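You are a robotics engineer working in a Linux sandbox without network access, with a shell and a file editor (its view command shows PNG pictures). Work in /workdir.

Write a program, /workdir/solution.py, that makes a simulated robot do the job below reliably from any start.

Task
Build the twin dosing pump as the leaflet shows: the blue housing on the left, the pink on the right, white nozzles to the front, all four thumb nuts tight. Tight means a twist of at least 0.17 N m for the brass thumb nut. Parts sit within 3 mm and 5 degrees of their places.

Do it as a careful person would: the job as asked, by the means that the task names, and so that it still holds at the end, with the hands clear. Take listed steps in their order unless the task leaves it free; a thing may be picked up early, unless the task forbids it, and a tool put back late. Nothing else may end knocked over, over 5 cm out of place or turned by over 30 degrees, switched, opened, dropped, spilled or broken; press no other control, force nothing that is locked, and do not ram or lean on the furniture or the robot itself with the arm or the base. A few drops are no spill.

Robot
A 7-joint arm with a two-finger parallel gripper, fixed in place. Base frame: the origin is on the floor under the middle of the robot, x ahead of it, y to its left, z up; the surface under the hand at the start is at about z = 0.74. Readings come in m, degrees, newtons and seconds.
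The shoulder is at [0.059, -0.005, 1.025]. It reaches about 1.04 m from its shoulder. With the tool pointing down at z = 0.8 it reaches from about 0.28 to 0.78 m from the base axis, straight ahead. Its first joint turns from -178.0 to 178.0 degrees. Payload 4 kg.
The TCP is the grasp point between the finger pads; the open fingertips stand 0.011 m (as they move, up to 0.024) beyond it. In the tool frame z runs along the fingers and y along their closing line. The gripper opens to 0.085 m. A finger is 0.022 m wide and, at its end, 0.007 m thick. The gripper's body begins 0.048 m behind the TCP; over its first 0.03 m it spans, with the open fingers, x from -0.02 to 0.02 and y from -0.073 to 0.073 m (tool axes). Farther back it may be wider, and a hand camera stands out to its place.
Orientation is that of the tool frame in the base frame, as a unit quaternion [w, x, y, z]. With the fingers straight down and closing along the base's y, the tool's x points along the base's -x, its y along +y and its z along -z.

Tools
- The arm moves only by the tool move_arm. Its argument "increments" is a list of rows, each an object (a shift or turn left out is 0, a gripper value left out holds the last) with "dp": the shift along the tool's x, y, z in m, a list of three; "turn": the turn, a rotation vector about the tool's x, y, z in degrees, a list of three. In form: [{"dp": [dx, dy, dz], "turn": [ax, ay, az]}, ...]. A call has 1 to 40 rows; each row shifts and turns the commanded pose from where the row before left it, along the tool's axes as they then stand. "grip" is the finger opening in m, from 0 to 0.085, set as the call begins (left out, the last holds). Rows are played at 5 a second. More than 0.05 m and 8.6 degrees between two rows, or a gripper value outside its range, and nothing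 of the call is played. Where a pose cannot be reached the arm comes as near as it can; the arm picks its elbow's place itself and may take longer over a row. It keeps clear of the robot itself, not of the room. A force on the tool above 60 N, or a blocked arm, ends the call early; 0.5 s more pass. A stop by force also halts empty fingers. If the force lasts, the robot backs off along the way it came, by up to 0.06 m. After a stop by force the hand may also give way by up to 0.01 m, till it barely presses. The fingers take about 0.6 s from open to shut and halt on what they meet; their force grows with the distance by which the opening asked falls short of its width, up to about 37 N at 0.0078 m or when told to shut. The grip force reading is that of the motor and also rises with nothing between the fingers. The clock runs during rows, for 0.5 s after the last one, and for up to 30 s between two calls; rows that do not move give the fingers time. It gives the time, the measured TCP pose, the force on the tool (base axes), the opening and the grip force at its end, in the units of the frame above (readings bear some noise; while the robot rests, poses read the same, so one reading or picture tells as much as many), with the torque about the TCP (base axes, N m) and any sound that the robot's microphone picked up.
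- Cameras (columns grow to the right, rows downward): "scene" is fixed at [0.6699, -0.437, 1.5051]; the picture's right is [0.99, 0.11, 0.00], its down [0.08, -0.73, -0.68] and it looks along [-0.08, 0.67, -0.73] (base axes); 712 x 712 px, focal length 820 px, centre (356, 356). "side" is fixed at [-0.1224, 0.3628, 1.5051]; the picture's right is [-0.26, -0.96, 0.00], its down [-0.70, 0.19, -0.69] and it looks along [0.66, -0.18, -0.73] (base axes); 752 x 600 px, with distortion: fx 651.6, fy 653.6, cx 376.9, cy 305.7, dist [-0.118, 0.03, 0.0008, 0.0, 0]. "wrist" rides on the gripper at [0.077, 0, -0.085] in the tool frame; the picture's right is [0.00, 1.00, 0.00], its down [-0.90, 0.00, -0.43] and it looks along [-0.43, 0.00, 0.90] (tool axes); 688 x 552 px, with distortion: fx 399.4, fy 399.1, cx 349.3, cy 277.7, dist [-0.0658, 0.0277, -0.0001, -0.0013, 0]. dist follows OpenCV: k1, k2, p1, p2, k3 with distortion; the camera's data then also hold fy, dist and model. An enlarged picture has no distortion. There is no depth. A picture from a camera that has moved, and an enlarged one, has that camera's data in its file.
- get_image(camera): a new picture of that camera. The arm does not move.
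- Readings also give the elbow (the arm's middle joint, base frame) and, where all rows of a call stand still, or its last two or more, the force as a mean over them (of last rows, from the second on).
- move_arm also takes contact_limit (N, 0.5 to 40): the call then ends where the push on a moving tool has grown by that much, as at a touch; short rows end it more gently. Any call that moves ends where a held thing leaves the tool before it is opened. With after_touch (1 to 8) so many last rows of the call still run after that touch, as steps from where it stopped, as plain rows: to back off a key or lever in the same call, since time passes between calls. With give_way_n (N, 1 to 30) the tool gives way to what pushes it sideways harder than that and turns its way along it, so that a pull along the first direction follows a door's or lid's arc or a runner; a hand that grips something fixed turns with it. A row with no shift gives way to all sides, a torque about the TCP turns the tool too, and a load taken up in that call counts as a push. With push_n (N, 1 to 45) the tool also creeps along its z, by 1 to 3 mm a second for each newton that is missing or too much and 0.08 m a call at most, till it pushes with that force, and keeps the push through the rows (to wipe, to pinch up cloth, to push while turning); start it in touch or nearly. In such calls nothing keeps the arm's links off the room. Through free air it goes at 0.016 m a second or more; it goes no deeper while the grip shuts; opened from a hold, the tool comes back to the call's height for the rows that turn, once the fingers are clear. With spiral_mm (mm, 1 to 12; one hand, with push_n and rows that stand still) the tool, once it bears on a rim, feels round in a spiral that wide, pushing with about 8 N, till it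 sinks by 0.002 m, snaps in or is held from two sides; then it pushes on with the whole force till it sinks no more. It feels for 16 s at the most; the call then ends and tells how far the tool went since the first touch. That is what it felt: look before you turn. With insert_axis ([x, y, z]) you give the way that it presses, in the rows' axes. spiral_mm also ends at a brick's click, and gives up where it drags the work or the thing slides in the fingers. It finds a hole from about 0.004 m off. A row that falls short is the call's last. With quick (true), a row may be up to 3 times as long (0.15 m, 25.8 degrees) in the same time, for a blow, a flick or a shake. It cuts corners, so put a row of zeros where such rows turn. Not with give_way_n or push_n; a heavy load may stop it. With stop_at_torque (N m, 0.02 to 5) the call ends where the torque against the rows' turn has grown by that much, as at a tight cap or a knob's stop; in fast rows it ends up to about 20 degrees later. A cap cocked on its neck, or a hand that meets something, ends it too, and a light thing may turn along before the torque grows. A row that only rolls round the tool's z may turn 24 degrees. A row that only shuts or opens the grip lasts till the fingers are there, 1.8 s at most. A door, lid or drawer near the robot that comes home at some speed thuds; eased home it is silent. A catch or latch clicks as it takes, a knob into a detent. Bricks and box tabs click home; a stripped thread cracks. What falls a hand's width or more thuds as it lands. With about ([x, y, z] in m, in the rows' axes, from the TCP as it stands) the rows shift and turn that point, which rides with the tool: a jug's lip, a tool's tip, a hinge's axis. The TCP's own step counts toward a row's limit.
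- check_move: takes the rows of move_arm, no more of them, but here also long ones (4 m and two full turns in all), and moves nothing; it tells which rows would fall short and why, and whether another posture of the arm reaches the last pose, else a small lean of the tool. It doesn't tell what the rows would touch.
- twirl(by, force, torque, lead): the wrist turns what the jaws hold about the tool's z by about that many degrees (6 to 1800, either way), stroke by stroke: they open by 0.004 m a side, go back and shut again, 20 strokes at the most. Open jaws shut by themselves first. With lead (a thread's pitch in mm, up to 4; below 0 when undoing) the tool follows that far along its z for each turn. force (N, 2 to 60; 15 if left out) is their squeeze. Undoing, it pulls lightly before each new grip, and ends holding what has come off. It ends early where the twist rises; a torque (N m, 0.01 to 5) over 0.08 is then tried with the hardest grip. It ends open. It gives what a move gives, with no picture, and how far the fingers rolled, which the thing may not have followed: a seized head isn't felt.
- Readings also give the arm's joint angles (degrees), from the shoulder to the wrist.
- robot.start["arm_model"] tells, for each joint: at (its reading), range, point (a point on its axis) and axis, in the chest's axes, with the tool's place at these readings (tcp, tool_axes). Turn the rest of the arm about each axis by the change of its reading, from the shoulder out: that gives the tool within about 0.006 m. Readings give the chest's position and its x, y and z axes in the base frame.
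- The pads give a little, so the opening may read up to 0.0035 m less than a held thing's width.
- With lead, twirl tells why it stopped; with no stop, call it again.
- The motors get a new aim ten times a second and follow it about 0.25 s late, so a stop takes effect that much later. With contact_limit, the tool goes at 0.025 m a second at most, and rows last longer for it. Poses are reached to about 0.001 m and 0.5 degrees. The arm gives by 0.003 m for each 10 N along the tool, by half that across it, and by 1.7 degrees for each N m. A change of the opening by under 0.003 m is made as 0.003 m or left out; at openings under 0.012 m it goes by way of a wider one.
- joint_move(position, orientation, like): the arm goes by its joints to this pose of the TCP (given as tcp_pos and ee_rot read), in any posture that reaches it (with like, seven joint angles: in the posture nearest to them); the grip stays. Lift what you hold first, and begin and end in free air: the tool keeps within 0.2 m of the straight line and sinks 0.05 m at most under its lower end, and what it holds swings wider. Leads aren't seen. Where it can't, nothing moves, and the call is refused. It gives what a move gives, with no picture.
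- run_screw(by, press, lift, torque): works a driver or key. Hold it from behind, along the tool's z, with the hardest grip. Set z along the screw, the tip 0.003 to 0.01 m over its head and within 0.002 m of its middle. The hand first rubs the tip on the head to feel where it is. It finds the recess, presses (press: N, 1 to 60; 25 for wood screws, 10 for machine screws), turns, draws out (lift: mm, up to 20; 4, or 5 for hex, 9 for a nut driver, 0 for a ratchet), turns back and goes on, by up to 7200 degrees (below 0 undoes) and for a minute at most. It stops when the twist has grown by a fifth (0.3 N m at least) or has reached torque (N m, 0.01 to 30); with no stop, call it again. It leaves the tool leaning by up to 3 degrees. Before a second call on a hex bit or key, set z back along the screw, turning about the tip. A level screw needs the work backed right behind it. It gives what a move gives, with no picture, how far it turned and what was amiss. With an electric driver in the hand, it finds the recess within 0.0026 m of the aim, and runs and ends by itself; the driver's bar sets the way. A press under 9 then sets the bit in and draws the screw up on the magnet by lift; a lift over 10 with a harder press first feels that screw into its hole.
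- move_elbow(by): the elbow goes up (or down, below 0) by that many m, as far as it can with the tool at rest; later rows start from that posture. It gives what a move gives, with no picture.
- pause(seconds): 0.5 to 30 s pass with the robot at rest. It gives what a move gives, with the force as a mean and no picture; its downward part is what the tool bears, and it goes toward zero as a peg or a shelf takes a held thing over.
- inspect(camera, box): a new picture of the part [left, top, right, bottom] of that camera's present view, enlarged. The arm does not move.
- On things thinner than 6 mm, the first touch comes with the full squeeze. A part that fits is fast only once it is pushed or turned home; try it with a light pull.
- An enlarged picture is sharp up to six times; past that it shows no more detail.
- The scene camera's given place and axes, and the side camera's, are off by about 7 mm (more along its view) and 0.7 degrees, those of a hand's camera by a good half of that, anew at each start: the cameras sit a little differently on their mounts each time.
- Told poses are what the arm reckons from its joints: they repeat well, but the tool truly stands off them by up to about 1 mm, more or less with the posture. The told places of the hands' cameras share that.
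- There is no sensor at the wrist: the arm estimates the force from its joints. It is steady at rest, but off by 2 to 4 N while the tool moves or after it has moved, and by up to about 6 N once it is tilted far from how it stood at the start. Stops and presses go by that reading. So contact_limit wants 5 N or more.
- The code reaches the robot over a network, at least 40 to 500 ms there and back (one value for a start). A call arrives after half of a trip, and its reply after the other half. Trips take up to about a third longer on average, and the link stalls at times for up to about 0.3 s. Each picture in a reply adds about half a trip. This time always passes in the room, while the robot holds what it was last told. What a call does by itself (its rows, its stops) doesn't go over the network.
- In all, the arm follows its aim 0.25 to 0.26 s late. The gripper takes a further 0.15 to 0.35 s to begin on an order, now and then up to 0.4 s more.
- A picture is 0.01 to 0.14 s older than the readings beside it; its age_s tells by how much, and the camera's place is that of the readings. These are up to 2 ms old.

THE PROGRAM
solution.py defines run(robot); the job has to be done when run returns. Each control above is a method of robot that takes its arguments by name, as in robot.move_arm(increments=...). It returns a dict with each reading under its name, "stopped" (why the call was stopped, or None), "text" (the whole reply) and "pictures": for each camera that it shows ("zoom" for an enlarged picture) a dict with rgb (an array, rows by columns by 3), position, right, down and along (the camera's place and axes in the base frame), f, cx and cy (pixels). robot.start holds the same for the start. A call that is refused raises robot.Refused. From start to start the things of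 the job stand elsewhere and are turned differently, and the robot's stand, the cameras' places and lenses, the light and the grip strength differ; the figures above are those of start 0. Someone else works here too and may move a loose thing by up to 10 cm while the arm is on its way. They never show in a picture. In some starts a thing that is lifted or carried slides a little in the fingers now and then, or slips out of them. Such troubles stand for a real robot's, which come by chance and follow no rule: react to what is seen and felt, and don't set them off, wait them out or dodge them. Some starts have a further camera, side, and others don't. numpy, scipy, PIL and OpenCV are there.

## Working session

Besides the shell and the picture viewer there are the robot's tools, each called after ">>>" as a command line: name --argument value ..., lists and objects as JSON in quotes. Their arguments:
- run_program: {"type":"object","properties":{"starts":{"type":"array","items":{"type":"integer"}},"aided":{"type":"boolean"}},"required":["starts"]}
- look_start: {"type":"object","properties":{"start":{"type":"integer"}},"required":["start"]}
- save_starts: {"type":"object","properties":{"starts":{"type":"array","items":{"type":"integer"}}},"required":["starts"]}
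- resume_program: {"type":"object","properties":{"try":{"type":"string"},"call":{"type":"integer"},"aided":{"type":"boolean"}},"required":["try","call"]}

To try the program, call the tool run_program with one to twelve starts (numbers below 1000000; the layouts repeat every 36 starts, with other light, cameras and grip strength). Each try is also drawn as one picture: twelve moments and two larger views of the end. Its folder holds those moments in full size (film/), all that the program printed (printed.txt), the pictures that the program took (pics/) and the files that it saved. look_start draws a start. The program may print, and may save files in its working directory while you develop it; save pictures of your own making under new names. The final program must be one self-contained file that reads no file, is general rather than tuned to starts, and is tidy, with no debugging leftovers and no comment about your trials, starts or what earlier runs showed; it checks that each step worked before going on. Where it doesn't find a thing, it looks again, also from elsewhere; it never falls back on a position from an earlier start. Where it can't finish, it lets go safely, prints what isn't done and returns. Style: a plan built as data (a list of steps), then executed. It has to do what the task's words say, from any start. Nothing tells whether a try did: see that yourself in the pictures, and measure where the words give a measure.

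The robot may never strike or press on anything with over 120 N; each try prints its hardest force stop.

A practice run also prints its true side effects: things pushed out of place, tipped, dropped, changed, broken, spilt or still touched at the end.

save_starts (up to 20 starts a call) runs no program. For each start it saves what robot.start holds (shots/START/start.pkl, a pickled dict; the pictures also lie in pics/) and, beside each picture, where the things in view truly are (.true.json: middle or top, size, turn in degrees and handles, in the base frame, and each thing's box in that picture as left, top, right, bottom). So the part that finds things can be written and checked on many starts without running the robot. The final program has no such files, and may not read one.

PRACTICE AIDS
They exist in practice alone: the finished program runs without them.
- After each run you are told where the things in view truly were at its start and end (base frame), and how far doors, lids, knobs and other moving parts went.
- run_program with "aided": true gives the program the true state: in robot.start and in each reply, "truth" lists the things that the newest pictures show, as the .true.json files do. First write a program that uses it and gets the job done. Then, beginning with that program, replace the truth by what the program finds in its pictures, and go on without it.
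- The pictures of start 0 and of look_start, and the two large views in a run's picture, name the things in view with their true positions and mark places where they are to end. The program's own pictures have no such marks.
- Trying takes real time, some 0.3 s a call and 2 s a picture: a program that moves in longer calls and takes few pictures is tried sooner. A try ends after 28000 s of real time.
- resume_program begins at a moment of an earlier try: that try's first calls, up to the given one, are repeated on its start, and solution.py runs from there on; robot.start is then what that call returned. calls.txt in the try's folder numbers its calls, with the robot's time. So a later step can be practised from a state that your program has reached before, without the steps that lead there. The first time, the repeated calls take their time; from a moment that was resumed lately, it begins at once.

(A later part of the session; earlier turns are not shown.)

```bash
cd /workdir/dev; cat p4_eyes.py p5_bench.py debug.py rep.sh seg.sh fits.py build.py
```

```text
# ---------------------------------------------------------------- the wrist camera

MOUNT = frame([0.077, 0, -0.085], turn([0, -25.5, 0]) @ turn([0, 0, 90]))
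SIGHT = np.array([-0.3, 0, 0.95])


def calibrate(sightings, correction):
    """Works out how the camera sits on its mount, from fits of the drive made at several stations.

    A sighting is the corrected camera pose with the fit made from it. Returns the new correction,
    the drive's pose, and how badly each sighting agrees with them (1 is as expected).
    """
    first = sightings[0][1].pose
    drive = frame([*first[:2, 3], TABLE_Z], yaw=yaw_of(first))
    prior = np.diag(np.array([4, 4, 6, 0.5, 0.5, 0.5, 100, 100, 0.8, 0.1, 0.1, 100]) ** -2.0)
    matrix, pull, equations = prior.copy(), prior @ np.append(offset(correction, np.eye(4)), np.zeros(6)), []
    for camera, found in sightings:
        axes = camera[:3, :3]
        lever = np.cross(axes.T, (found.pose[:3, 3] - camera[:3, 3]) / MM).T * np.pi / 180
        sway = np.block([[axes, lever], [np.zeros((3, 3)), axes]])
        weight = np.linalg.inv(4 * found.doubt + sway @ np.diag(np.repeat([0.25, 0.05], 3) ** 2) @ sway.T)
        slopes, error = np.hstack([sway, -np.eye(6)]), offset(found.pose, drive)
        matrix += slopes.T @ weight @ slopes
        pull += slopes.T @ weight @ error
        equations.append((slopes, error, weight))
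    step = -np.linalg.solve(matrix, pull)
    misfits = [np.sqrt((e + s @ step) @ w @ (e + s @ step) / 6) for s, e, w in equations]
    return correction @ nudged(np.eye(4), step[:6]), nudged(drive, step[6:]), misfits


def locate(kind, pose, views, slack, swing=0.0, rise=1.0):
    """Fits a thing that stands upright within slack (mm) and swing (degrees) of the pose."""
    grain = max(0.7, slack / 7)
    steps = spaced(-slack, slack, grain)
    angles = spaced(-swing, swing, np.degrees(1.5 * grain / kind.radius)) if kind.period else [0]
    start = seek(kind.shape, spun(pose, angles), views[-1:], lattice(steps, steps, [0]), grain)
    reaches = [reach for reach in (6, 3) if reach < 3 * grain] + [1.5, 0.8, 0.4]
    return fit(kind.shape, start, views, (slack, slack, rise, 0.2, 0.2, swing + 1), reaches, pose)


def locate_held(kind, view, grasp):
    """Fits the part in the fingers. It is near grasp, unless it has slid or swung between the pads."""
    pose, axes = view.tool @ grasp, view.tool[:3, :3]
    found = fit(kind.shape, pose, [view], (2, 1, 2, 1, 4, 2), axes=axes)
    if found.share < 0.6:
        pads = view.tool @ frame([0, 0, 0.018])
        poses = [pads @ frame(rotation=turn([0, swing, 0])) @ inverse(pads) @ pose for swing in range(-24, 25, 3)]
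        shifts = lattice(spaced(-8, 8, 0.8), [0], spaced(-4, 10, 0.8)) @ axes.T
        slid = fit(kind.shape, seek(kind.shape, poses, [view], shifts, 0.8), [view], (2, 1, 2, 1, 4, 2), axes=axes)
        found = max(found, slid, key=lambda each: each.share + 0.05 * (each is found))
    return found


def ring_places(view, level, radii, count):
    """Where the view shows circles of these radii (mm) on that level, the best first."""
    eye, along = view.pose[:3, 3], view.pose[:3, 2]
    if view.layout is None:
        distance = (TABLE_Z - eye[2]) / along[2]
        view.layout = Layout([view], eye + distance * along, 1.1 * distance, TABLE_Z, distance / 380)
    gain = (eye[2] - TABLE_Z) / (eye[2] - level)
    normals = np.tile(np.exp(2j * np.pi * np.arange(90) / 90), len(radii))
    response = view.layout.response(np.repeat(radii, 90) * MM * gain * normals, normals)
    return [eye[:2] + (xy - eye[:2]) / gain for xy, _ in view.layout.peaks(response, 8 * MM, 0.22, count)]


def has_colour(kind, pose, view):
    if kind.tint is None:
        return True
    (radius, level), angles = kind.patch, np.radians(np.arange(22.5, 360, 45))
    points = np.column_stack([radius * np.cos(angles), radius * np.sin(angles), np.full(8, level)]) * MM
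    ratios = -np.diff(view.colour(place(pose, points)))
    return all(low < ratio < high for ratio, (low, high) in zip(ratios, kind.tint))


def detect(view, kind):
    """Where the view may show things of that kind standing on the table or in a tray, the likeliest first."""
    z, fits = TABLE_Z + TRAY_FLOOR * MM / 2, []
    near = lattice((-1.5, 0, 1.5), (-1.5, 0, 1.5), [0])
    for xy in ring_places(view, z + kind.rings[0] * MM, kind.rings[1:], 14 if kind.radius < 20 else 4):
        pose = frame([*xy, z])
        if has_colour(kind, pose, view):
            pose = seek(kind.shape, spun(pose, np.arange(0, min(kind.period, 180) or 1, 4)), [view], near, 1.5)
            fits.append(fit(kind.shape, pose, [view], (3, 3, 3, 0.2, 0.2, 5), (3, 1.5, 0.8)))
    least = 0.5 * sum(map(len, kind.shape.edges))
    return [found.pose for found in sorted(fits, key=lambda found: -found.share)
            if found.share > 0.35 and found.count > least]


def nozzle_evidence(view, pose):
    """Positive if white nozzles show where a housing at that pose has them, negative if they don't."""
    eye, evidence = view.pose[:3, 3], 0.0
    for x in (-15, 15):
        line = lattice([x], np.linspace(-45, -39, 5), [21])
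        points = place(pose, line)
        if view.shows(points) and not BLUE.shape.hides(line, place(inverse(pose), eye), 2 * MM).any():
            across = np.cross(pose[:3, 1], points[2] - eye)
            blue = {step: view.colour(points + step * MM * across / np.linalg.norm(across))[2]
                    for step in (-7, -5, -1.5, 0, 1.5, 5, 7)}
            flank = max(min(blue[-7], blue[-5]), min(blue[5], blue[7]))
            evidence += np.clip(max(blue[-1.5], blue[0], blue[1.5]) - flank - 0.12, -0.15, 0.3)
    return evidence


def facing(view, pose):
    """Positive if the housing faces as the pose says, negative if it faces the other way."""
    return nozzle_evidence(view, pose) - nozzle_evidence(view, pose @ frame(yaw=180))


def label_contrast(view, drive):
    """How much redder the face at -y is on its right than on its left. The front has a blue and a pink label."""
    colours = [np.median([view.colour(place(drive, lattice([side * x], [-BODY[1]], (26, 31, 36, 41))))
                          for x in range(16, 100, 5)], 0) for side in (-1, 1)]
    return float((colours[1] - colours[0]) @ [1, 0, -1])


def detect_drive(view, shape, rings):
    """The best fit of the drive that the view offers, or None. rings are the top circles of its two sides."""
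    fits = []
    for a, b in product(*(ring_places(view, TABLE_Z + ring[0] * MM, ring[1:], 6) for ring in rings)):
        if abs(np.linalg.norm(b - a) / MM - 2 * SHAFT_X) < 8:
            pose = frame([*(a + b) / 2, TABLE_Z], yaw=np.degrees(np.arctan2(*(b - a)[::-1])))
            fits.append(fit(shape, pose, [view], (5, 5, 8, 0.5, 0.5, 3), (3, 1.5, 0.8)))
    return max((found for found in fits if found.share > 0.38), key=lambda found: found.share, default=None)


def detect_trays(views, middle):
    layout = Layout(views, middle, 0.6, TABLE_Z + RIM * MM, 2.5 * MM)
    score, yaws = layout.best_turns(np.vstack(TRAY_SHAPE.edges), np.arange(0, 180, 1.5))
    fits = [fit(TRAY_SHAPE, frame([*xy, TABLE_Z], yaw=yaws[index]), views, (4, 4, 0.5, 0.1, 0.1, 2), (4, 2, 1))
            for xy, index in layout.peaks(score, 0.12, 0.25, 5)]
    return [found.pose for found in fits if found.share > 0.33]


def detect_leaflet(views, trays, robot):
    """Points that cover the leaflet, which leans back from a straight foot behind the two trays."""
    left, right = sorted((tray[:3, 3] for tray in trays), key=lambda at: np.arctan2(*(at - robot)[1::-1]))[::-1]
    row = frame((left + right) / 2, yaw=np.degrees(np.arctan2(*(right - left)[1::-1])))
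    layout = Layout(views, place(row, [0, 0.2, 0]), 0.35, TABLE_Z, 2.5 * MM)
    foot = Shape()
    foot.edge(lattice(spaced(-190, 190, 4), [0], [0]) / MM, [1, 0, 0], [0, 1, 0], 0)
    score, yaws = layout.best_turns(foot.edges[0], yaw_of(row) + np.arange(-12, 13, 1))
    for xy, index in layout.peaks(score, 0.04, 0.4, 10):
        if place(inverse(row), [*xy, 0])[1] > (TRAY[1] + 10) * MM:
            board = frame([*xy, TABLE_Z], turn([0, 0, yaws[index]]) @ turn([LEAFLET_LEAN, 0, 0]))
            return place(board, lattice(spaced(-250, 250, 10), spaced(0, 310, 10), [10]))
    return np.zeros((0, 3))


class Eyes:
    """Takes pictures with the wrist camera."""

    def __init__(self, robot, hand):
        self.robot, self.hand = robot, hand
        self.correction = np.eye(4)
        self.lens = View(robot.start["pictures"]["wrist"])

    def view(self, picture):
        view = View(picture, self.correction)
        view.tool = view.told @ inverse(MOUNT)
        view.blockers.append((finger_shape(self.hand.opening), view.tool, 1.2 * MM))
        self.hand.align(view.tool)
        return view

    def whole(self):
        return self.view(self.robot.get_image(camera="wrist")["pictures"]["wrist"])

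    def station(self, point, heading, tilt, distance):
        """A pose of the tool from which the camera sees the point, clear of the fingers, at that distance."""
        axes = pointing(heading, tilt)
        return self.hand.within_reach(frame(point - axes @ (distance * SIGHT + MOUNT[:3, 3]), axes))

    def close_up(self, point, radius):
        """An enlarged view of what lies within radius (mm) of the point."""
        lens = self.lens
        lens.pose = self.hand.pose @ MOUNT @ self.correction
        half = np.clip(2 * radius * lens.scale(point) / lens.size[1], 1 / 6, 0.95) * lens.size / 2
        middle = np.clip(lens.project(point), half + 1, lens.size - half - 1)
        box = np.round([*(middle - half), *(middle + half)], 1).tolist()
        return self.view(self.robot.inspect(camera="wrist", box=box)["pictures"]["zoom"])


# ---------------------------------------------------------------- what is where

class Bench:
    def __init__(self):
        self.drive = None    # its pose
        self.built = {}      # for each step done, the pose of its part on the drive
        self.loose = []
        self.trays = []
        self.fixtures = []   # points on the trays' rims and on the leaflet
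        self.vacated = []    # places from which parts were taken

    def floor(self, point):
        """The point, dropped onto the table or into the tray that lies under it."""
        inside = any((np.abs(place(inverse(tray), point)[:2]) < TRAY * MM).all() for tray in self.trays)
        return np.append(point[:2], self.drive[2, 3] + inside * TRAY_FLOOR * MM)

    def things(self):
        on_drive = [Thing(step.kind, self.drive @ pose) for step, pose in self.built.items()]
        return [Thing(DRIVE, self.drive)] + on_drive + self.loose

    def is_new(self, thing):
        """Whether the thing stands where nothing else is known to."""
        core = thing.kind.rings[-1]
        if (np.abs(place(inverse(self.drive), thing.position)[:2]) / MM < BODY + 0.5 * core).all():
            return False
        return all(apart(thing.position, other.position) > 0.8 * (core + other.kind.rings[-1]) * MM
                   for other in self.loose)

    def obstacles(self, near, without=None):
        clouds = [place(thing.pose, thing.kind.bulk.skin()) for thing in self.things() if thing is not without]
        points = np.vstack(clouds + self.fixtures)
        return points[(apart(points, near) < 0.22) & (points[:, 2] > near[2] - 8 * MM)]

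    def blockers(self, thing):
        """What may hide the thing from the camera."""
        return [(other.kind.shape, other.pose, MM) for other in self.things()
                if other is not thing and apart(thing.position, other.position) < 0.08 + other.kind.radius * MM]

    def assembly(self, without=()):
        """The drive with what is on it, as one shape."""
        shape = Shape()
        shape.add(DRIVE.shape, np.eye(4))
        for step, pose in self.built.items():
            if step not in without:
                shape.add(step.kind.shape, pose)
        return shape

    def group(self, step):
        """The step and those built on it, and their parts as one shape in the frame of the first."""
        steps, shape = [other for other in self.built if step in (other, other.base)], Shape()
        for other in steps:
            shape.add(other.kind.shape, inverse(self.built[step]) @ self.built[other])
        return steps, shape

    def top_rings(self):
        """The level and the radii of the topmost large circles on the drive's left and on its right."""
        rings = [DRIVE.rings] * 2
        for step, pose in self.built.items():
            if step.kind.radius > 20:
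                rings[int(pose[0, 3] > 0)] = (pose[2, 3] / MM + step.kind.rings[0], *step.kind.rings[1:])
        return rings

    def seat(self, step):
        base = self.drive if step.base is None else self.drive @ self.built[step.base]
        return base @ frame(np.array(step.spot) * MM)

    def free_spot(self, kind, hand):
        """A vacated place with room for a part of that kind, in easy reach."""
        def cost(spot):
            room = apart(self.obstacles(spot + 9 * MM * UP), spot).min(initial=1) / MM - kind.radius
            return crowding(room / 5) + 20 * abs(apart(spot, hand.shoulder) - 0.52)
        return frame(self.floor(min(self.vacated, key=cost)))


# ---------------------------------------------------------------- choosing how to hold a part

TILTS = (0, 6, -6, 12, -12, 18, -18, 24, 30, 36)
SHIFTS = (0, 3, -3, 6, -6)
TWIRL_TWIST = 90.0
Hold = namedtuple("Hold", "tool width cost")
Landing = namedtuple("Landing", "yaw drop cost")


def crowding(gap):
    """The cost of passing things with that gap (mm)."""
    return 0.5 * max(0.0, 5 - gap) ** 2 if gap > 0 else 60 - 20 * gap


def regrip_cost(kind):
    """The cost of setting a part down and taking it anew."""
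    return 9.0 if kind is NUT else 40.0


class Planner:
    def __init__(self, bench, hand):
        self.bench, self.hand = bench, hand
        self.snags = []      # tool poses at which a pick has failed

    def awkwardness(self, tool, best_twist=0.0):
        if not all(self.hand.reaches(raised(tool, height)) for height in (0, 0.06)):
            return np.inf
        twist, (roll, bend) = self.hand.twist(tool), self.hand.wrist(tool)
        if abs(twist) + roll > 170 or roll > 55 or bend < 6:
            return np.inf
        return 0.01 * abs(twist - best_twist) + 0.1 * (max(0, abs(twist) + roll - 135) + max(0, roll - 25, 16 - bend))

    def holds(self, thing):
        kind = thing.kind
        snags = [heading_of(snag) for snag in self.snags if apart(snag[:3, 3], thing.position) < 0.025]
        for direction, width in kind.grips:
            headings = np.arange(0, 360, 15) if direction is None else np.array([-90, 90]) + direction
            for heading, tilt, shift in product(headings + yaw_of(thing.pose), TILTS, SHIFTS):
                axes = pointing(heading, tilt)
                level = max(kind.tip, kind.ledge + 1.5 + 11 * np.sin(np.radians(abs(tilt))))
                tips = thing.position + MM * (level * UP + shift * np.cross(UP, axes[:, 1]))
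                tool = frame(tips - fingertip(width) * MM * axes[:, 2], axes)
                doubt = 6 * sum(abs(wrap(heading - snag, 180)) < 25 for snag in snags)
                yield Hold(tool, width, 0.12 * abs(tilt) + 0.5 * abs(shift) + doubt + self.awkwardness(tool))

    def landing(self, seat, held, width, points, drops=(0,), best_twist=0.0, period=0):
        """The best way to bring a held part to the seat. It is let go by one of the drops (mm) above it."""
        options = []
        for yaw, drop in product(np.arange(0, 360, period or 15), drops):
            tool = seat @ frame(drop * MM * UP, yaw=yaw) @ inverse(held.pose)
            options.append((0.3 * drop + self.awkwardness(tool, best_twist), yaw, drop, tool))
        best = Landing(0, 0, np.inf)
        for cost, yaw, drop, tool in sorted(options, key=lambda option: option[0]):
            if cost < best.cost:
                cost += crowding(clearance(tool, width + 4, width, points))
                best = min(best, Landing(yaw, drop, cost), key=lambda landing: landing.cost)
        return best

    def mounting(self, step, held, width, points):
        """The landing on the step's seat. A nut must sit on the tool's axis, to be turned."""
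        seat = self.bench.seat(step)
        if step.kind is NUT:
            square = held.pose[2, 2] < -np.cos(np.radians(4)) and np.linalg.norm(held.position[:2]) < 2.5 * MM
            return self.landing(seat, held, width, points, best_twist=TWIRL_TWIST) if square else Landing(0, 0, np.inf)
        drops = (0, 4, 7, 10.5) if step.kind is ROLLER else (0,)
        return self.landing(seat, held, width, points, drops, period=step.kind.period)

    def hold(self, thing, step):
        """The best way to take the thing so that it can be mounted."""
        around = self.bench.obstacles(thing.position, thing)
        at_seat = self.bench.obstacles(self.bench.seat(step)[:3, 3])
        best, landings = Hold(None, 0, np.inf), {}
        for tool, width, cost in sorted(self.holds(thing), key=lambda hold: hold.cost):
            if cost >= best.cost:
                break
            cost += crowding(clearance(tool, width + 8, width, around))
            if cost < best.cost:
                held = Thing(thing.kind, inverse(tool) @ thing.pose)
                period = thing.kind.period if thing.kind.period > 45 else 1
                key = *np.round(held.position, 4), round(heading_of(inverse(held.pose))) % period
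                if key not in landings:
                    landings[key] = min(self.mounting(step, held, width, at_seat).cost, regrip_cost(thing.kind))
                if cost + landings[key] < best.cost and self.hand.can_travel(tool, CLEAR_Z):
                    best = Hold(tool, width, cost + landings[key])
        if best.tool is None:
            raise Trouble(f"the {thing.kind.name} is out of reach")
        return best


# ================= development hooks
import pickle, sys, time, os
np.set_printoptions(precision=2, suppress=True, linewidth=170)
_LOG = open('log.txt', 'w'); _N = [0]; _JOB = [None]
def note(*a):
    t = _JOB[0].hand.reply.get('t') if _JOB[0] else 0
    print(f'[{t}]', *a, file=_LOG, flush=True)
_fit = fit
def fit(shape, pose, views, spread, reaches=(1.5, 0.8, 0.4), expected=None, axes=np.eye(3)):
    f = _fit(shape, pose, views, spread, reaches, expected, axes)
    who = [sys._getframe(i).f_code.co_name for i in (1, 2, 3)]
    if any(w in QUIET for w in who): return f
    _N[0] += 1
    d = offset(f.pose, pose if expected is None else expected)
    d = np.concatenate([d[:3] @ axes, d[3:] @ axes])
    name = next((k.name for k in (DRIVE, ROTOR, ROLLER, CAGE, BLUE, PINK, NUT) if k.shape is shape), 'shape')
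    note(f'  fit{_N[0]}', who[1] if who[0] == 'locate' else who[0], name, d, f'{f.share:.2f}/{f.count}', (f.pose[:3, 3] * 1e3).round(1), round(yaw_of(f.pose), 1))
    v = max(views[::-1], key=lambda v: v.scale(f.pose[:3, 3]))
    im = v.rgb[:, :, ::-1].copy()
    for p in v.outline(shape, f.pose)[2]:
        cv2.circle(im, (int(round(p[0] * 16)), int(round(p[1] * 16))), 24, (0, 255, 0), -1, cv2.LINE_AA, 4)
    cv2.imwrite(f'fit{_N[0]:03d}.jpg', im, [cv2.IMWRITE_JPEG_QUALITY, 80])
    return f
QUIET = ('detect', 'detect_drive', 'detect_trays')
_init = Job.__init__
def _init2(self, robot):
    _init(self, robot); _JOB[0] = self
Job.__init__ = _init2
def _trace(cls, name, show):
    f = getattr(cls, name)
    def g(self, *a, **k):
        t0 = time.process_time()
        try: r = f(self, *a, **k)
        except Trouble as e:
            if not getattr(e, 'seen', False): note('TROUBLE in', name, e); e.seen = True
            raise
        if show: note(name, show(self, a, r), f'cpu {time.process_time() - t0:.1f}')
        return r
    setattr(cls, name, g)
def _hold(self, a, r):
    t = r.tool
    return f'{a[0].kind.name} twist {self.hand.twist(t):.0f} tilt {turn_of(pointing(heading_of(t)).T @ t[:3, :3])[1]:.0f} rel {(inverse(t) @ a[0].pose)[:3, 3] * 1e3} w {r.width} cost {r.cost:.1f}'
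_trace(Planner, 'hold', _hold)
_trace(Job, 'do', lambda s, a, r: f'{a[0].name} DONE joints {s.hand.reply["joint angles"]} {s.hand.wrist(s.hand.pose)}')
_trace(Job, 'calibrate', lambda s, a, r: offset(s.eyes.correction, np.eye(4)))
_trace(Hand, 'set_grip', lambda s, a, r: f'{a[0]} -> {r:.1f} {s.reply["finger_force"]} N {s.reply["force"]}')
_trace(Hand, 'feel', lambda s, a, r: f'left {r:.1f} {s.reply["force"]} {"STOP" if s.reply["stopped"] else ""}')
_trace(Job, 'find_front', lambda s, a, r: f'{s.bench.drive[:3, 3] * 1e3} {yaw_of(s.bench.drive):.1f}')
_trace(Job, 'survey', lambda s, a, r: f'trays {len(s.bench.trays)} leaflet {len(s.bench.fixtures[-1]) if s.bench.fixtures else 0} ' + str({k.name: sum(t.kind is k for t in s.bench.loose) for k in PARTS}))
_trace(Job, 'set_down', lambda s, a, r: '')
_trace(Job, 'get_bearings', None)
_trace(Hand, 'can_travel', None)
def _spy(name, show):
    f = globals()[name]
    def g(*a, **k):
        r = f(*a, **k); note('  ', name, show(a, r)); return r
    globals()[name] = g
_spy('label_contrast', lambda a, r: f'{r:.2f}')
_spy('facing', lambda a, r: f'{r:.2f}')
_spy('calibrate', lambda a, r: np.array(r[2]))
_confirm = Job.confirm
def _confirm2(self, thing):
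    _confirm(self, thing); note('   confirm', thing.kind.name, thing in self.bench.loose)
Job.confirm = _confirm2
_follow = Hand.follow
def _follow2(self, *a, **k):
    r = _follow(self, *a, **k)
    if r and 'contact_limit' not in k: note('STOPPED', r, self.reply['force'], self.reply['grip_width'], self.reply['tcp_pos'])
    if 'sound' in self.reply or 'heard' in self.reply: note('SOUND', self.reply.get('sound'), self.reply.get('heard'))
    return r
Hand.follow = _follow2
_insist = Job.insist
def _insist2(self, action, *a):
    if time.time() - _T0 > LIMIT: raise Trouble('dev time limit')
    return _insist(self, action, *a)
Job.insist = _insist2
_T0, LIMIT = time.time(), 3600
_unwind = Hand.unwind
def _unwind2(self):
    j = self.joints; _unwind(self)
    if self.joints is not j: note('UNWOUND', j, self.joints)
Hand.unwind = _unwind2
_run = Hand.run
def _run2(self, poses, grip=None):
    try: _run(self, poses, grip)
    except Trouble:
        note('RUNFAIL', offset(self.pose, poses[-1]), self.joints, self.twist(poses[-1]), self.wrist(poses[-1]), self.reply['text'].splitlines()[-1][:200]); raise
Hand.run = _run2
#!/bin/bash
# rep.sh run-prefix
cd /workdir/runs
for d in $1_start*; do echo "== $d end $(stat -c %y $d/log.txt | cut -c12-16) done $(grep -c DONE $d/log.txt)"; grep "TROUBLE\|STOPPED\|SOUND\|UNWOUND\|RUNFAIL\|SLID" $d/log.txt | grep -v "TROUBLE.*a move was stopped" | sed 's/TROUBLE in [a-z_]* //; s/; the commanded pose is now the measured one//; s/  */ /g' | head -${2:-8} | cut -c1-170; done
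#!/bin/bash
# seg.sh run t0 t1
awk -F'[][]' -v a=$2 -v b=$3 '$2+0>=a && $2+0<=b' /workdir/runs/$1/log.txt | grep -v "fit[0-9]* confirm\|   confirm" | sed 's/np.int64//; s/np.float64//; s/ cpu [0-9.]*$//; s/  */ /g' | cut -c1-${4:-190}
import sys,glob,cv2
from mont import mont
d=sys.argv[1]
if not d.startswith('/'): d=sorted(glob.glob('/workdir/runs/'+d+'*'))[-1]
n=[int(a) for a in sys.argv[2:]]
cols=3 if len(n)>4 else 2
cv2.imwrite('/workdir/dev/m1.png',mont([f'{d}/fit{i:03d}.jpg' for i in n],cols,640 if len(n)<=9 else 480,labels=n))
import sys
parts=['p1_vision.py','p2_parts.py','p3_hand.py','p4_eyes.py','p5_bench.py','p6_job.py']+[a+'.py' for a in sys.argv[1:]]
open('/workdir/solution.py','w').write(''.join(open('/workdir/dev/'+p).read() for p in parts))
```

```bash
cd /workdir/dev; ./rep.sh 021 14; ls /workdir/runs | tail -20
```

```text
== 021_start20 end 19:07 done 18
[10.0] UNWOUND [31.6, 44.8, 83.6, 79.4, -44.6, 92.9, -133.6] [-8.1, 18.9, 1.5, 69.9, -0.5, 91.3, 0.4]
[222.7] the roller 2 of the left rotor did not go on
[311.0] the roller is not where it was
== 021_start21 end 18:23 done 1
[9.5] UNWOUND [125.8, -41.1, 78.9, 83.6, 41.4, 102.1, 139.9] [1.7, 18.7, 5.7, 70.2, -1.7, 91.1, 1.7]
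[205.7] STOPPED stopped in row 20: the held thing left the tool [-2.1, 2.0, 1.3] 0.0384 [0.4746, -0.2937, 0.8987]
[205.7] RUNFAIL [-0.4 -0.19 0.18 -0.07 -0.11 0.17] [-30.8, 34.6, 7.5, 86.8, -5.0, 58.9, 83.9] 79.39846746818125 [ 0.01 59.13] stopped in row 20: the held thing left the t
[299.3] no rotor was found
[393.4] no rotor was found
[487.6] no rotor was found
[580.6] no rotor was found
[674.9] no rotor was found
[767.8] no rotor was found
[856.9] no rotor was found
== 021_start23 end 19:49 done 18
[9.9] UNWOUND [124.7, -44.2, 80.8, 92.1, 43.7, 94.9, 137.2] [-1.4, 18.8, 1.2, 70.0, -0.3, 91.2, 0.3]
[179.6] the roller is not where it was
[963.9] the front thumb nut on the left did not get tight
[1102.2] the front thumb nut on the left did not get tight
[1933.4] the back thumb nut on the right did not get tight
[2070.4] the back thumb nut on the right did not get tight
[2206.5] the back thumb nut on the right did not get tight
[2340.5] the back thumb nut on the right did not get tight
[2474.3] the back thumb nut on the right did not get tight
== 021_start26 end 18:37 done 15
[276.9] the roller is not where it was
[313.8] the roller 4 of the left rotor did not go on
[354.4] the roller 1 of the right rotor did not go on
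[557.2] the drive is not where it was
[919.7] the drive is not where it was
[929.7] the back thumb nut on the left did not go on
[939.0] the back thumb nut on the left did not go on
[948.4] the back thumb nut on the left did not go on
[957.7] the back thumb nut on the left did not go on
[966.9] the back thumb nut on the left did not go on
[976.1] the back thumb nut on the left did not go on
[985.3] the back thumb nut on the left did not go on
== 021_start28 end 19:10 done 16
[154.3] the roller is not where it was
[890.0] the front thumb nut on the left did not get tight
[1018.7] the front thumb nut on the left did not get tight
[1148.9] the front thumb nut on the left did not get tight
[1276.2] the front thumb nut on the left did not get tight
[1402.5] the front thumb nut on the left did not get tight
== 021_start31 end 18:33 done 11
[536.3] the cage of the left rotor did not go on
[624.3] no roller cage was found
[697.3] no roller cage was found
[772.5] no roller cage was found
[846.0] no roller cage was found
[920.2] no roller cage was found
[993.5] no roller cage was found
[1066.9] no roller cage was found
[1140.2] no roller cage was found
== 021_start4 end 19:29 done 16
[1442.2] the front thumb nut on the right did not get tight
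[1566.7] the front thumb nut on the right did not get tight
[1691.7] the front thumb nut on the right did not get tight
[1817.1] the front thumb nut on the right did not get tight
[1943.3] the front thumb nut on the right did not get tight
[2024.5] the front thumb nut on the right is not in its place
[2027.0] the front thumb nut on the right is not in its place
[2029.0] the front thumb nut on the right is not in its place
018_start31
019_start14
019_start2
019_start27
019_start9
020_start14
020_start18
020_start2
020_start22
020_start27
020_start33
020_start5
020_start9
021_start20
021_start21
021_start23
021_start26
021_start28
021_start31
021_start4
```

```bash
cd /workdir/runs; for s in 20 23 28 4; do echo == $s; grep "twirl\|seat .*nut\|landed.*nut\|TROUBLE\|nut.*DONE" 021_start$s/log.txt | sed 's/np.int64//; s/np.float64//; s/ cpu [0-9.]*$//; s/  */ /g; s/the twist at the wrist rose to the torque asked for/TORQUE/' | cut -c1-170 | head -50; done
```

```text
== 20
[222.7] TROUBLE in do the roller 2 of the left rotor did not go on
[311.0] TROUBLE in do the roller is not where it was
[694.7] landed front thumb nut on the left Landing(yaw=(240), drop=0, cost=0.051416939904386255) -0.68 [0.1, -0.3, -0.1]
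[703.2] twirl 150.0 2 None [-16.5, 32.4, 16.2, 97.3, -10.9, 51.6, -54.7] [-1.1, 0.9, 0.3]
[705.4] seat front thumb nut on the left [-0.1 -1.07 5.32 0. 0. 8.69]
[774.0] twirl 900.0 6 None [-8.9, 34.1, 28.9, 97.3, -20.5, 54.1, -71.4] [-0.3, -0.1, -0.1]
[776.2] seat front thumb nut on the left [-0.4 -1.08 3.33 -0. 0. 9.92]
[845.1] twirl 900.0 6 None [-7.3, 34.7, 30.9, 97.3, -21.3, 54.2, -71.0] [0.7, -0.8, 0.1]
[847.2] seat front thumb nut on the left [-0.16 -0.99 1.36 0. 0. 9.8 ]
[872.3] twirl 239.0 3 TORQUE [-6.2, 35.3, 32.8, 97.3, -22.6, 54.6, -75.7] [-0.7, 0.2, -0.3]
[874.5] seat front thumb nut on the left [-0.03 -0.86 0.81 0. 0. 4.85]
[893.2] twirl 11.0 2 TORQUE [-35.1, 33.3, -11.7, 96.3, 8.0, 51.4, 63.1] [-0.3, -0.1, -0.1]
[900.5] seat front thumb nut on the left [ 0.58 0.16 1.34 0. 0. 12.63]
[900.5] do front thumb nut on the left DONE joints [-35.5, 30.1, -12.3, 93.4, 7.1, 57.5, 63.8] [ 0.27 57.17]
[926.5] landed back thumb nut on the left Landing(yaw=(300), drop=0, cost=0.04340999883548193) -1.4 [-1.7, 0.2, 0.2]
[935.1] twirl 150.0 2 None [-19.8, 30.8, 25.3, 102.1, -16.5, 50.5, -39.5] [-0.1, -0.1, 0.1]
[937.3] seat back thumb nut on the left [-0.71 -0.91 4.51 0. 0. 8.67]
[1005.5] twirl 900.0 6 None [-14.2, 32.9, 34.6, 101.6, -23.3, 53.1, -68.2] [-0.8, 0.3, 0.1]
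[1007.7] seat back thumb nut on the left [-0.93 -0.94 2.49 0. -0. 7.64]
[1077.0] twirl 900.0 6 None [-13.0, 32.9, 35.1, 102.3, -22.8, 51.9, -69.0] [-1.1, -0.4, -0.2]
[1079.1] seat back thumb nut on the left [-0.79 -0.96 0.56 -0. 0. 4.76]
[1103.5] twirl 160.0 3 TORQUE [-14.3, 32.7, 33.9, 102.1, -22.5, 52.0, -65.4] [0.2, -1.4, -0.3]
[1105.7] seat back thumb nut on the left [-0.72 -0.92 -0.16 0. 0. 15.62]
[1123.5] twirl 1.0 2 TORQUE [-44.4, 31.0, -10.7, 100.9, 7.1, 48.8, 73.0] [-0.5, -0.4, 0.9]
[1130.7] seat back thumb nut on the left [-0.18 -0.17 0.66 0. 0. 21.32]
[1130.7] do back thumb nut on the left DONE joints [-44.9, 27.6, -11.3, 97.8, 6.2, 55.3, 73.8] [ 0.19 54.89]
[1156.3] landed front thumb nut on the right Landing(yaw=(240), drop=0, cost=0.017198444201662257) -0.97 [-1.1, -0.7, 0.7]
[1164.8] twirl 150.0 2 None [-13.8, 22.8, 27.5, 116.1, -14.8, 44.4, -42.3] [-1.4, -0.1, 0.7]
[1166.9] seat front thumb nut on the right [-0.05 -0.44 5.06 0. 0. 8.23]
[1235.7] twirl 900.0 6 None [-6.8, 25.2, 37.3, 115.7, -20.8, 46.6, -68.2] [-2.0, -0.1, -0.3]
[1237.9] seat front thumb nut on the right [-0.14 -0.29 3.2 0. 0. 3.7 ]
[1307.4] twirl 900.0 6 None [-6.1, 25.0, 38.0, 116.4, -21.1, 45.5, -67.9] [-1.9, -0.9, 0.1]
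[1309.6] seat front thumb nut on the right [-0.06 -0.63 1.32 0. 0. 3.09]
[1334.3] twirl 222.0 3 TORQUE [-7.0, 25.0, 36.8, 116.5, -20.4, 45.1, -66.3] [-1.3, -0.8, 0.0]
[1336.5] seat front thumb nut on the right [-0.06 -0.38 0.67 0. 0. 6.08]
[1354.6] twirl 11.0 2 TORQUE [-38.8, 22.5, -5.7, 115.7, 3.5, 41.9, 69.1] [-0.5, -1.4, 0.1]
[1361.7] seat front thumb nut on the right [0.56 0.43 1.22 0. 0. 7.73]
[1361.7] do front thumb nut on the right DONE joints [-39.3, 18.3, -6.1, 112.4, 2.8, 49.4, 69.8] [ 0.21 49.3 ]
[1413.6] landed back thumb nut on the right Landing(yaw=(285), drop=0, cost=0.010900716787368196) -1.23 [-0.3, -1.2, 0.7]
[1422.1] twirl 150.0 2 None [-23.4, 22.1, 30.8, 118.2, -16.0, 43.3, -43.9] [-0.9, -0.4, 0.6]
[1424.2] seat back thumb nut on the right [-0.4 -1.02 4.55 0. 0. -4.84]
[1492.6] twirl 900.0 6 None [-17.0, 23.8, 40.8, 118.8, -23.3, 44.7, -64.7] [-0.6, -1.3, -0.1]
[1494.8] seat back thumb nut on the right [-0.66 -0.88 2.93 -0. -0. -4.06]
[1564.3] twirl 900.0 6 None [-16.4, 25.2, 41.6, 117.6, -23.2, 46.4, -65.0] [-2.6, -0.6, 0.5]
[1566.4] seat back thumb nut on the right [-0.54 -1. 0.95 -0. 0. -3.08]
[1593.2] twirl 206.0 3 TORQUE [-18.7, 23.9, 37.6, 118.0, -20.4, 44.8, -54.8] [-1.3, -1.6, 0.6]
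[1595.4] seat back thumb nut on the right [-0.34 -1.1 0.28 0. -0. 3.88]
[1614.9] twirl 21.0 2 TORQUE [-46.4, 21.3, 1.3, 117.3, -1.3, 41.5, 62.2] [-0.8, -1.0, 0.0]
[1622.1] seat back thumb nut on the right [ 0.02 -0.46 0.31 0. -0. 11.17]
[1622.1] do back thumb nut on the right DONE joints [-46.3, 17.0, 1.5, 114.0, -1.1, 49.1, 61.9] [ 0.51 48.95]
== 23
[179.6] TROUBLE in do the roller is not where it was
[696.0] landed front thumb nut on the left Landing(yaw=(0), drop=0, cost=0.16495974671253122) 0.1 [1.4, 2.7, 1.2]
[704.5] twirl 150.0 2 None [-15.0, 29.5, 12.6, 102.3, -7.8, 49.5, -40.4] [-0.5, 1.7, 1.1]
[706.8] seat front thumb nut on the left [ 0.58 -0.14 6.19 0. 0. 6.65]
[775.6] twirl 900.0 6 None [-3.6, 30.6, 29.7, 103.9, -19.6, 50.1, -71.4] [0.1, 0.4, 0.4]
[777.9] seat front thumb nut on the left [ 0.27 -0.25 4.15 0. 0. 6.99]
[847.6] twirl 900.0 6 None [-2.1, 31.0, 31.5, 103.9, -20.5, 50.2, -70.6] [0.6, 0.5, -1.1]
[849.9] seat front thumb nut on the left [ 0.27 -0.04 2.49 0. -0. 7.03]
[875.6] twirl 240.0 3 TORQUE [1.4, 32.7, 37.7, 103.7, -25.2, 52.1, -89.2] [1.3, 1.5, 0.3]
[877.9] seat front thumb nut on the left [ 0.2 -0.14 1.84 -0. -0. -1.43]
[896.6] twirl 2.0 2 TORQUE [-33.4, 30.6, -14.0, 102.1, 9.6, 48.7, 71.3] [0.8, 1.4, 0.5]
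[898.8] seat front thumb nut on the left [ 0.55 1. 1.79 -0. -0. -12. ]
[912.6] twirl 2.0 2 TORQUE [-33.8, 30.6, -14.5, 102.0, 9.9, 48.7, 72.7] [0.9, 0.4, 0.5]
[914.9] seat front thumb nut on the left [ 0.54 0.65 1.77 -0. -0. -15.1 ]
[928.8] twirl 2.0 2 TORQUE [-33.3, 30.6, -13.9, 102.0, 9.3, 48.7, 70.7] [0.0, 0.3, -0.8]
[931.0] seat front thumb nut on the left [ 0.44 0.77 1.63 -0. -0. -17.71]
[945.1] twirl 2.0 2 TORQUE [-33.0, 30.3, -13.3, 102.3, 8.9, 48.3, 68.7] [0.2, 0.1, 0.4]
[947.4] seat front thumb nut on the left [ 0.69 0.76 1.57 -0. -0. -20.22]
[961.7] twirl 2.0 2 TORQUE [-32.6, 30.3, -12.6, 102.2, 8.4, 48.4, 66.6] [0.0, 0.4, -0.1]
[963.9] TROUBLE in do the front thumb nut on the left did not get tight
[966.5] seat front thumb nut on the left [ 0.7 0.8 2. -0. -0. -22.63]
[982.1] twirl 1.0 2 TORQUE [-31.9, 30.2, -11.8, 102.2, 7.9, 48.4, 64.5] [0.2, 1.2, 0.6]
[984.4] seat front thumb nut on the left [ 0.54 0.82 1.8 -0. -0. -24.77]
[999.3] twirl 13.0 2 TORQUE [-32.4, 30.3, -12.5, 102.2, 8.4, 48.4, 66.7] [0.3, 1.1, 0.1]
[1001.5] seat front thumb nut on the left [ 0.69 0.84 1.63 -0. -0. -24.03]
[1016.1] twirl 13.0 2 TORQUE [-32.5, 30.3, -12.7, 102.2, 8.5, 48.4, 67.1] [0.5, 1.6, -0.4]
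[1018.4] seat front thumb nut on the left [ 0.66 0.89 1.71 -0. 0. -23.51]
[1032.9] twirl 18.0 2 TORQUE [-31.9, 30.1, -11.6, 102.3, 7.7, 48.2, 63.7] [-0.4, 1.0, 0.5]
[1035.2] seat front thumb nut on the left [ 0.62 0.82 1.76 -0. 0. -25.94]
[1050.3] twirl 16.0 2 TORQUE [-32.0, 30.3, -11.8, 102.2, 7.8, 48.4, 64.1] [-0.5, 0.1, -0.5]
[1052.5] seat front thumb nut on the left [ 0.77 0.87 1.59 -0. 0. -26.16]
[1066.4] twirl 2.0 2 TORQUE [-34.8, 30.8, -15.9, 102.0, 10.5, 48.8, 76.7] [0.1, 0.7, -1.1]
[1068.7] seat front thumb nut on the left [ 0.56 0.88 1.62 -0. 0. -24.46]
[1083.1] twirl 12.0 2 TORQUE [-32.6, 30.3, -12.7, 102.3, 8.5, 48.3, 67.0] [-0.2, 1.6, -1.1]
[1085.4] seat front thumb nut on the left [ 0.48 0.76 1.68 -0. 0. -23.65]
[1100.0] twirl 17.0 2 TORQUE [-32.1, 30.3, -11.9, 102.2, 7.7, 48.4, 64.1] [0.6, 0.7, -0.3]
[1102.2] TROUBLE in do the front thumb nut on the left did not get tight
[1104.8] seat front thumb nut on the left [ 0.59 0.84 1.83 -0. 0. -25.51]
[1119.8] twirl 16.0 2 TORQUE [-32.1, 30.2, -11.9, 102.2, 7.8, 48.4, 65.1] [0.1, 0.3, -0.2]
[1122.1] seat front thumb nut on the left [ 0.55 0.71 1.54 -0. 0. -24.92]
[1137.3] twirl 13.0 2 TORQUE [-32.1, 30.3, -11.9, 102.1, 7.8, 48.5, 64.9] [0.1, 0.8, -0.4]
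[1139.6] seat front thumb nut on the left [ 0.64 0.61 1.5 -0. -0. -26.36]
[1154.7] twirl 22.0 2 TORQUE [-30.5, 29.9, -9.7, 102.5, 6.6, 48.1, 58.2] [-1.2, 1.3, -0.4]
[1162.4] seat front thumb nut on the left [ 0.77 0.78 2.13 -0. -0. -31.19]
[1162.4] do front thumb nut on the left DONE joints [-31.0, 26.4, -10.3, 99.4, 5.7, 54.6, 58.9] [ 0.1 54.49]
[1189.0] landed back thumb nut on the left Landing(yaw=(315), drop=0, cost=0.3465862824964384) -0.53 [-0.6, 1.5, 2.9]
[1197.5] twirl 150.0 2 None [-2.8, 22.4, 30.4, 118.0, -16.5, 43.6, -76.9] [-0.3, 0.8, -0.7]
[1199.8] seat back thumb nut on the left [-0.13 -0.54 5.29 0. 0. 7.39]
[1269.5] twirl 900.0 6 None [1.0, 23.8, 35.1, 117.2, -18.2, 45.4, -71.3] [-0.6, 2.2, -0.6]
[1271.7] seat back thumb nut on the left [-0.13 -0.45 3.21 0. 0. 9.08]
== 28
[154.3] TROUBLE in do the roller is not where it was
[629.5] landed front thumb nut on the left Landing(yaw=(30), drop=0, cost=0.21539979056959396) 0.35 [-1.3, 0.8, 1.5]
[637.9] twirl 150.0 2 None [-11.2, 24.2, 25.5, 113.4, -14.1, 45.4, -28.0] [-0.3, -0.2, 0.6]
[639.9] seat front thumb nut on the left [-0.43 -0.26 6.52 -0. 0. 1.94]
[707.7] twirl 900.0 6 None [-2.9, 26.2, 37.1, 113.3, -20.5, 47.6, -69.0] [-0.9, 1.1, -0.8]
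[709.8] seat front thumb nut on the left [-0.57 -0.09 4.49 0. 0. -0.02]
[778.2] twirl 900.0 6 None [-4.3, 26.1, 36.1, 114.3, -22.0, 46.3, -67.0] [-0.9, 0.4, -0.9]
[780.2] seat front thumb nut on the left [-0.64 0.08 2.67 0. 0. -1.76]
[804.8] twirl 229.0 3 TORQUE [-2.4, 26.8, 38.1, 113.9, -22.2, 46.8, -74.9] [-1.5, 0.0, -0.8]
[806.9] seat front thumb nut on the left [ -0.79 -0.13 2.07 0. 0. -11.57]
[824.9] twirl 2.0 2 TORQUE [-38.2, 24.1, -10.4, 113.0, 6.3, 43.3, 77.9] [-1.1, 0.2, -0.3]
[826.9] seat front thumb nut on the left [ -0.04 0.67 1.74 -0. 0. -12.81]
[840.8] twirl 2.0 2 TORQUE [-37.6, 24.2, -9.8, 112.9, 5.9, 43.3, 75.5] [-0.5, 2.1, 0.1]
[842.8] seat front thumb nut on the left [ 0.06 0.41 1.64 -0. 0. -15.2 ]
[856.3] twirl 2.0 2 TORQUE [-37.4, 24.3, -9.4, 112.8, 5.5, 43.5, 74.0] [-0.8, 0.4, -0.1]
[858.3] seat front thumb nut on the left [ 0.05 0.72 1.55 -0. 0. -17.25]
[871.9] twirl 2.0 2 TORQUE [-37.1, 24.3, -9.1, 112.7, 5.3, 43.7, 72.6] [-0.7, -0.6, -0.8]
[873.9] seat front thumb nut on the left [ 0.06 0.8 1.69 -0. 0. -18.94]
[888.0] twirl 2.0 2 TORQUE [-36.5, 24.1, -8.5, 113.0, 5.2, 43.2, 70.5] [-1.6, 0.8, 0.4]
[890.0] TROUBLE in do the front thumb nut on the left did not get tight
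[892.5] seat front thumb nut on the left [ 0.1 0.62 2.01 -0. 0. -21.08]
[906.7] twirl 13.0 2 TORQUE [-36.4, 24.2, -8.4, 112.7, 5.1, 43.6, 71.2] [-1.0, -0.5, -0.8]
[908.7] seat front thumb nut on the left [ 0.04 0.67 1.8 -0. 0. -21.98]
[923.0] twirl 13.0 2 TORQUE [-36.4, 24.2, -8.4, 112.5, 5.0, 43.9, 70.8] [-0.7, -0.7, -0.4]
[925.0] seat front thumb nut on the left [ 0.27 0.73 1.69 -0. 0. -22.46]
[938.3] twirl 2.0 2 TORQUE [-38.7, 24.6, -11.3, 112.5, 6.9, 43.9, 80.1] [-1.9, 0.4, -0.4]
[940.3] seat front thumb nut on the left [ 0.02 0.51 1.72 -0. 0. -19.84]
[954.2] twirl 2.0 2 TORQUE [-37.5, 24.4, -9.8, 112.7, 6.1, 43.6, 75.2] [-1.2, -1.2, -0.8]
[956.2] seat front thumb nut on the left [ -0.11 0.57 1.66 -0. 0. -17.03]
[969.8] twirl 2.0 2 TORQUE [-37.0, 24.4, -9.1, 112.6, 5.4, 43.8, 72.5] [-1.7, 0.2, 0.7]
[971.8] seat front thumb nut on the left [ -0.16 0.53 1.83 -0. 0. -18.88]
[985.6] twirl 2.0 2 TORQUE [-36.3, 24.1, -8.3, 112.9, 5.2, 43.3, 70.0] [-0.5, -0.3, -0.1]
[987.6] seat front thumb nut on the left [ 0.03 0.81 1.77 0. 0. -21.76]
[1001.2] twirl 2.0 2 TORQUE [-38.6, 24.3, -11.3, 112.8, 6.9, 43.5, 79.1] [-0.9, 0.5, 0.0]
[1003.2] seat front thumb nut on the left [ 0.01 0.78 1.63 0. 0. -19.28]
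[1016.7] twirl 2.0 2 TORQUE [-37.2, 24.3, -9.4, 112.6, 5.8, 43.7, 73.0] [-1.8, -0.5, -0.7]
[1018.7] TROUBLE in do the front thumb nut on the left did not get tight
[1021.1] seat front thumb nut on the left [ -0.14 0.49 1.91 -0. -0. -19.48]
[1035.3] twirl 2.0 2 TORQUE [-36.2, 24.2, -8.0, 112.7, 4.8, 43.7, 69.2] [-1.4, -0.4, 0.3]
[1037.4] seat front thumb nut on the left [ 0.07 0.63 1.75 0. -0. -22.22]
[1051.8] twirl 13.0 2 TORQUE [-36.8, 24.2, -8.6, 112.6, 5.1, 43.9, 70.9] [-1.3, 1.5, -0.8]
[1053.8] seat front thumb nut on the left [ -0.07 0.54 1.57 -0. 0. -22.24]
[1067.9] twirl 13.0 2 TORQUE [-36.8, 24.3, -8.8, 112.5, 5.2, 43.9, 71.2] [-0.7, 1.0, -0.2]
[1070.0] seat front thumb nut on the left [ -0.09 0.53 1.53 0. -0. -21.91]
[1084.0] twirl 1.0 2 TORQUE [-36.9, 24.2, -8.9, 112.7, 5.4, 43.7, 71.3] [-1.0, -0.2, -0.2]
[1086.0] seat front thumb nut on the left [ 0.02 0.46 1.63 -0. -0. -21.78]
[1100.2] twirl 13.0 2 TORQUE [-36.7, 24.2, -8.6, 112.7, 5.2, 43.6, 70.1] [0.1, 0.2, -0.3]
[1102.3] seat front thumb nut on the left [ -0.07 0.61 1.71 -0. -0. -22.97]
[1115.5] twirl 2.0 2 TORQUE [-39.0, 24.5, -11.8, 112.8, 7.2, 43.5, 80.1] [-0.8, 0.9, -0.7]
[1117.5] seat front thumb nut on the left [ -0.12 0.58 1.85 -0. 0. -23.41]
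== 4
[667.4] landed front thumb nut on the left Landing(yaw=(30), drop=0, cost=0.0700647758370934) -0.53 [-0.4, 2.0, 2.7]
[675.8] twirl 150.0 2 None [31.6, 38.0, 23.8, 88.1, -16.8, 57.3, -52.9] [0.8, 0.9, 1.2]
[677.8] seat front thumb nut on the left [ 0.71 -0.31 5.04 0. 0. 0.13]
[745.8] twirl 900.0 6 None [31.0, 37.9, 22.1, 88.1, -14.9, 56.9, -77.7] [-0.3, 0.5, 0.3]
[747.8] seat front thumb nut on the left [ 0.39 -0.44 3.01 -0. -0. -2.11]
[817.0] twirl 900.0 6 None [28.7, 37.5, 19.5, 88.7, -14.5, 55.8, -77.5] [0.9, 1.4, 0.0]
[819.1] seat front thumb nut on the left [ 0.49 -0.4 1.13 -0. -0. -5.9 ]
[844.2] twirl 226.0 3 TORQUE [31.5, 38.5, 24.0, 88.1, -17.5, 57.3, -92.0] [1.7, 1.1, 0.6]
[846.2] seat front thumb nut on the left [ 0.35 -0.41 0.54 -0. -0. -3.43]
[866.3] twirl 27.0 2 TORQUE [1.2, 40.3, -26.4, 87.0, 19.9, 57.4, 69.0] [1.6, 0.8, 0.9]
[872.9] seat front thumb nut on the left [ 0.2 0.55 1.08 -0. -0. -0.79]
[872.9] do front thumb nut on the left DONE joints [0.6, 37.4, -27.6, 84.0, 18.3, 63.1, 70.4] [ 0.07 60.82]
[896.6] landed back thumb nut on the left Landing(yaw=(0), drop=0, cost=0.00890209585592288) -0.18 [-1.3, 2.8, 1.5]
[905.0] twirl 150.0 2 None [32.5, 36.3, 10.4, 88.8, -7.3, 55.5, -54.4] [0.7, 1.2, 0.0]
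[907.0] seat back thumb nut on the left [ 0.14 0.23 5.46 -0. -0. 6.82]
[975.7] twirl 900.0 6 None [36.4, 37.1, 17.0, 88.2, -12.2, 57.0, -79.8] [0.8, 1.1, 1.8]
[977.9] seat back thumb nut on the left [-0.01 0.3 3.49 -0. 0. 2.92]
[1046.5] twirl 900.0 6 None [36.5, 37.7, 16.9, 87.8, -11.9, 57.4, -80.3] [-0.3, 1.2, 1.2]
[1048.5] seat back thumb nut on the left [-0.04 0.07 1.35 0. 0. 1.96]
[1076.6] twirl 195.0 3 TORQUE [31.1, 36.6, 7.9, 89.1, -5.5, 54.7, -50.9] [0.8, 1.8, 1.4]
[1078.1] seat back thumb nut on the left [ 0.09 0.17 1.18 0. -0. -1.97]
[1098.6] twirl 90.0 3 None [22.0, 36.9, -6.6, 88.7, 4.8, 54.6, -4.7] [0.4, 2.2, 1.0]
[1100.7] seat back thumb nut on the left [ 0.27 0.64 1.18 0. -0. -2.04]
[1119.5] twirl 49.0 2 TORQUE [16.8, 37.7, -15.1, 88.5, 11.1, 55.0, 22.5] [1.0, 1.1, 0.8]
[1126.5] seat back thumb nut on the left [ 0.09 1.02 1.57 0. -0. -2.04]
[1126.5] do back thumb nut on the left DONE joints [16.5, 34.8, -15.7, 85.3, 10.1, 60.9, 23.3] [ 0.02 60.09]
[1177.6] landed front thumb nut on the right Landing(yaw=(75), drop=0, cost=0.006536819041730269) 0.5 [-0.5, 3.2, 3.8]
[1186.0] twirl 150.0 2 None [30.6, 45.8, 10.0, 69.9, -8.0, 64.8, -55.1] [0.4, 2.7, 0.1]
[1188.1] seat front thumb nut on the right [ 0.47 0.42 6.41 -0. 0. 5.54]
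[1256.2] twirl 900.0 6 None [33.8, 46.8, 16.1, 68.7, -12.4, 66.9, -81.9] [0.2, 2.6, 0.2]
[1258.2] seat front thumb nut on the right [ 0.24 0.39 4.54 -0. 0. 5.95]
[1327.5] twirl 900.0 6 None [33.6, 46.4, 15.8, 69.9, -12.6, 65.4, -81.5] [0.9, 1.2, 1.3]
[1329.5] seat front thumb nut on the right [ 0.43 0.25 2.33 -0. 0. 6.03]
[1355.5] twirl 245.0 3 TORQUE [36.7, 46.6, 21.8, 70.8, -17.4, 65.3, -101.9] [1.4, 1.2, 0.2]
[1357.6] seat front thumb nut on the right [-0.05 0.25 1.8 0. -0. -3.05]
[1376.0] twirl 2.0 2 TORQUE [13.8, 48.6, -24.9, 69.1, 20.3, 66.2, 65.5] [1.7, 1.2, 1.2]
[1378.0] seat front thumb nut on the right [ 0.05 1.21 1.9 -0. 0. 3.45]
[1391.8] twirl 2.0 2 TORQUE [13.8, 48.7, -24.9, 69.0, 20.2, 66.3, 65.8] [0.5, 0.4, 0.2]
[1393.8] seat front thumb nut on the right [ 0.04 1.21 1.91 -0. 0. 0.45]
[1407.7] twirl 2.0 2 TORQUE [14.2, 48.6, -23.7, 68.8, 19.1, 66.4, 61.9] [1.0, 1.0, 0.7]
[1409.7] seat front thumb nut on the right [-0.07 1.16 1.93 0. -0. -4.08]
[1424.4] twirl 17.0 2 TORQUE [14.8, 48.3, -22.3, 69.0, 17.8, 66.0, 57.0] [0.7, 1.2, 0.1]
[1426.4] seat front thumb nut on the right [ 0.36 1.11 1.94 0. -0. -9.19]
[1440.2] twirl 2.0 2 TORQUE [13.2, 49.2, -26.2, 68.5, 21.3, 67.0, 72.3] [0.6, 1.4, 1.4]
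[1442.2] TROUBLE in do the front thumb nut on the right did not get tight
[1444.5] seat front thumb nut on the right [ -0.01 0.93 2.14 0. -0. -10.38]
[1457.6] twirl 2.0 2 TORQUE [13.2, 49.0, -26.2, 68.8, 21.2, 66.8, 72.7] [0.1, 2.0, 0.3]
[1459.7] seat front thumb nut on the right [ -0.18 0.93 1.88 0. -0. -12.17]
[1472.7] twirl 2.0 2 TORQUE [13.1, 48.7, -26.2, 69.4, 21.4, 66.1, 72.8] [0.0, 0.3, 1.5]
[1474.7] seat front thumb nut on the right [ -0.07 1.14 2.09 0. -0. -14.47]
```

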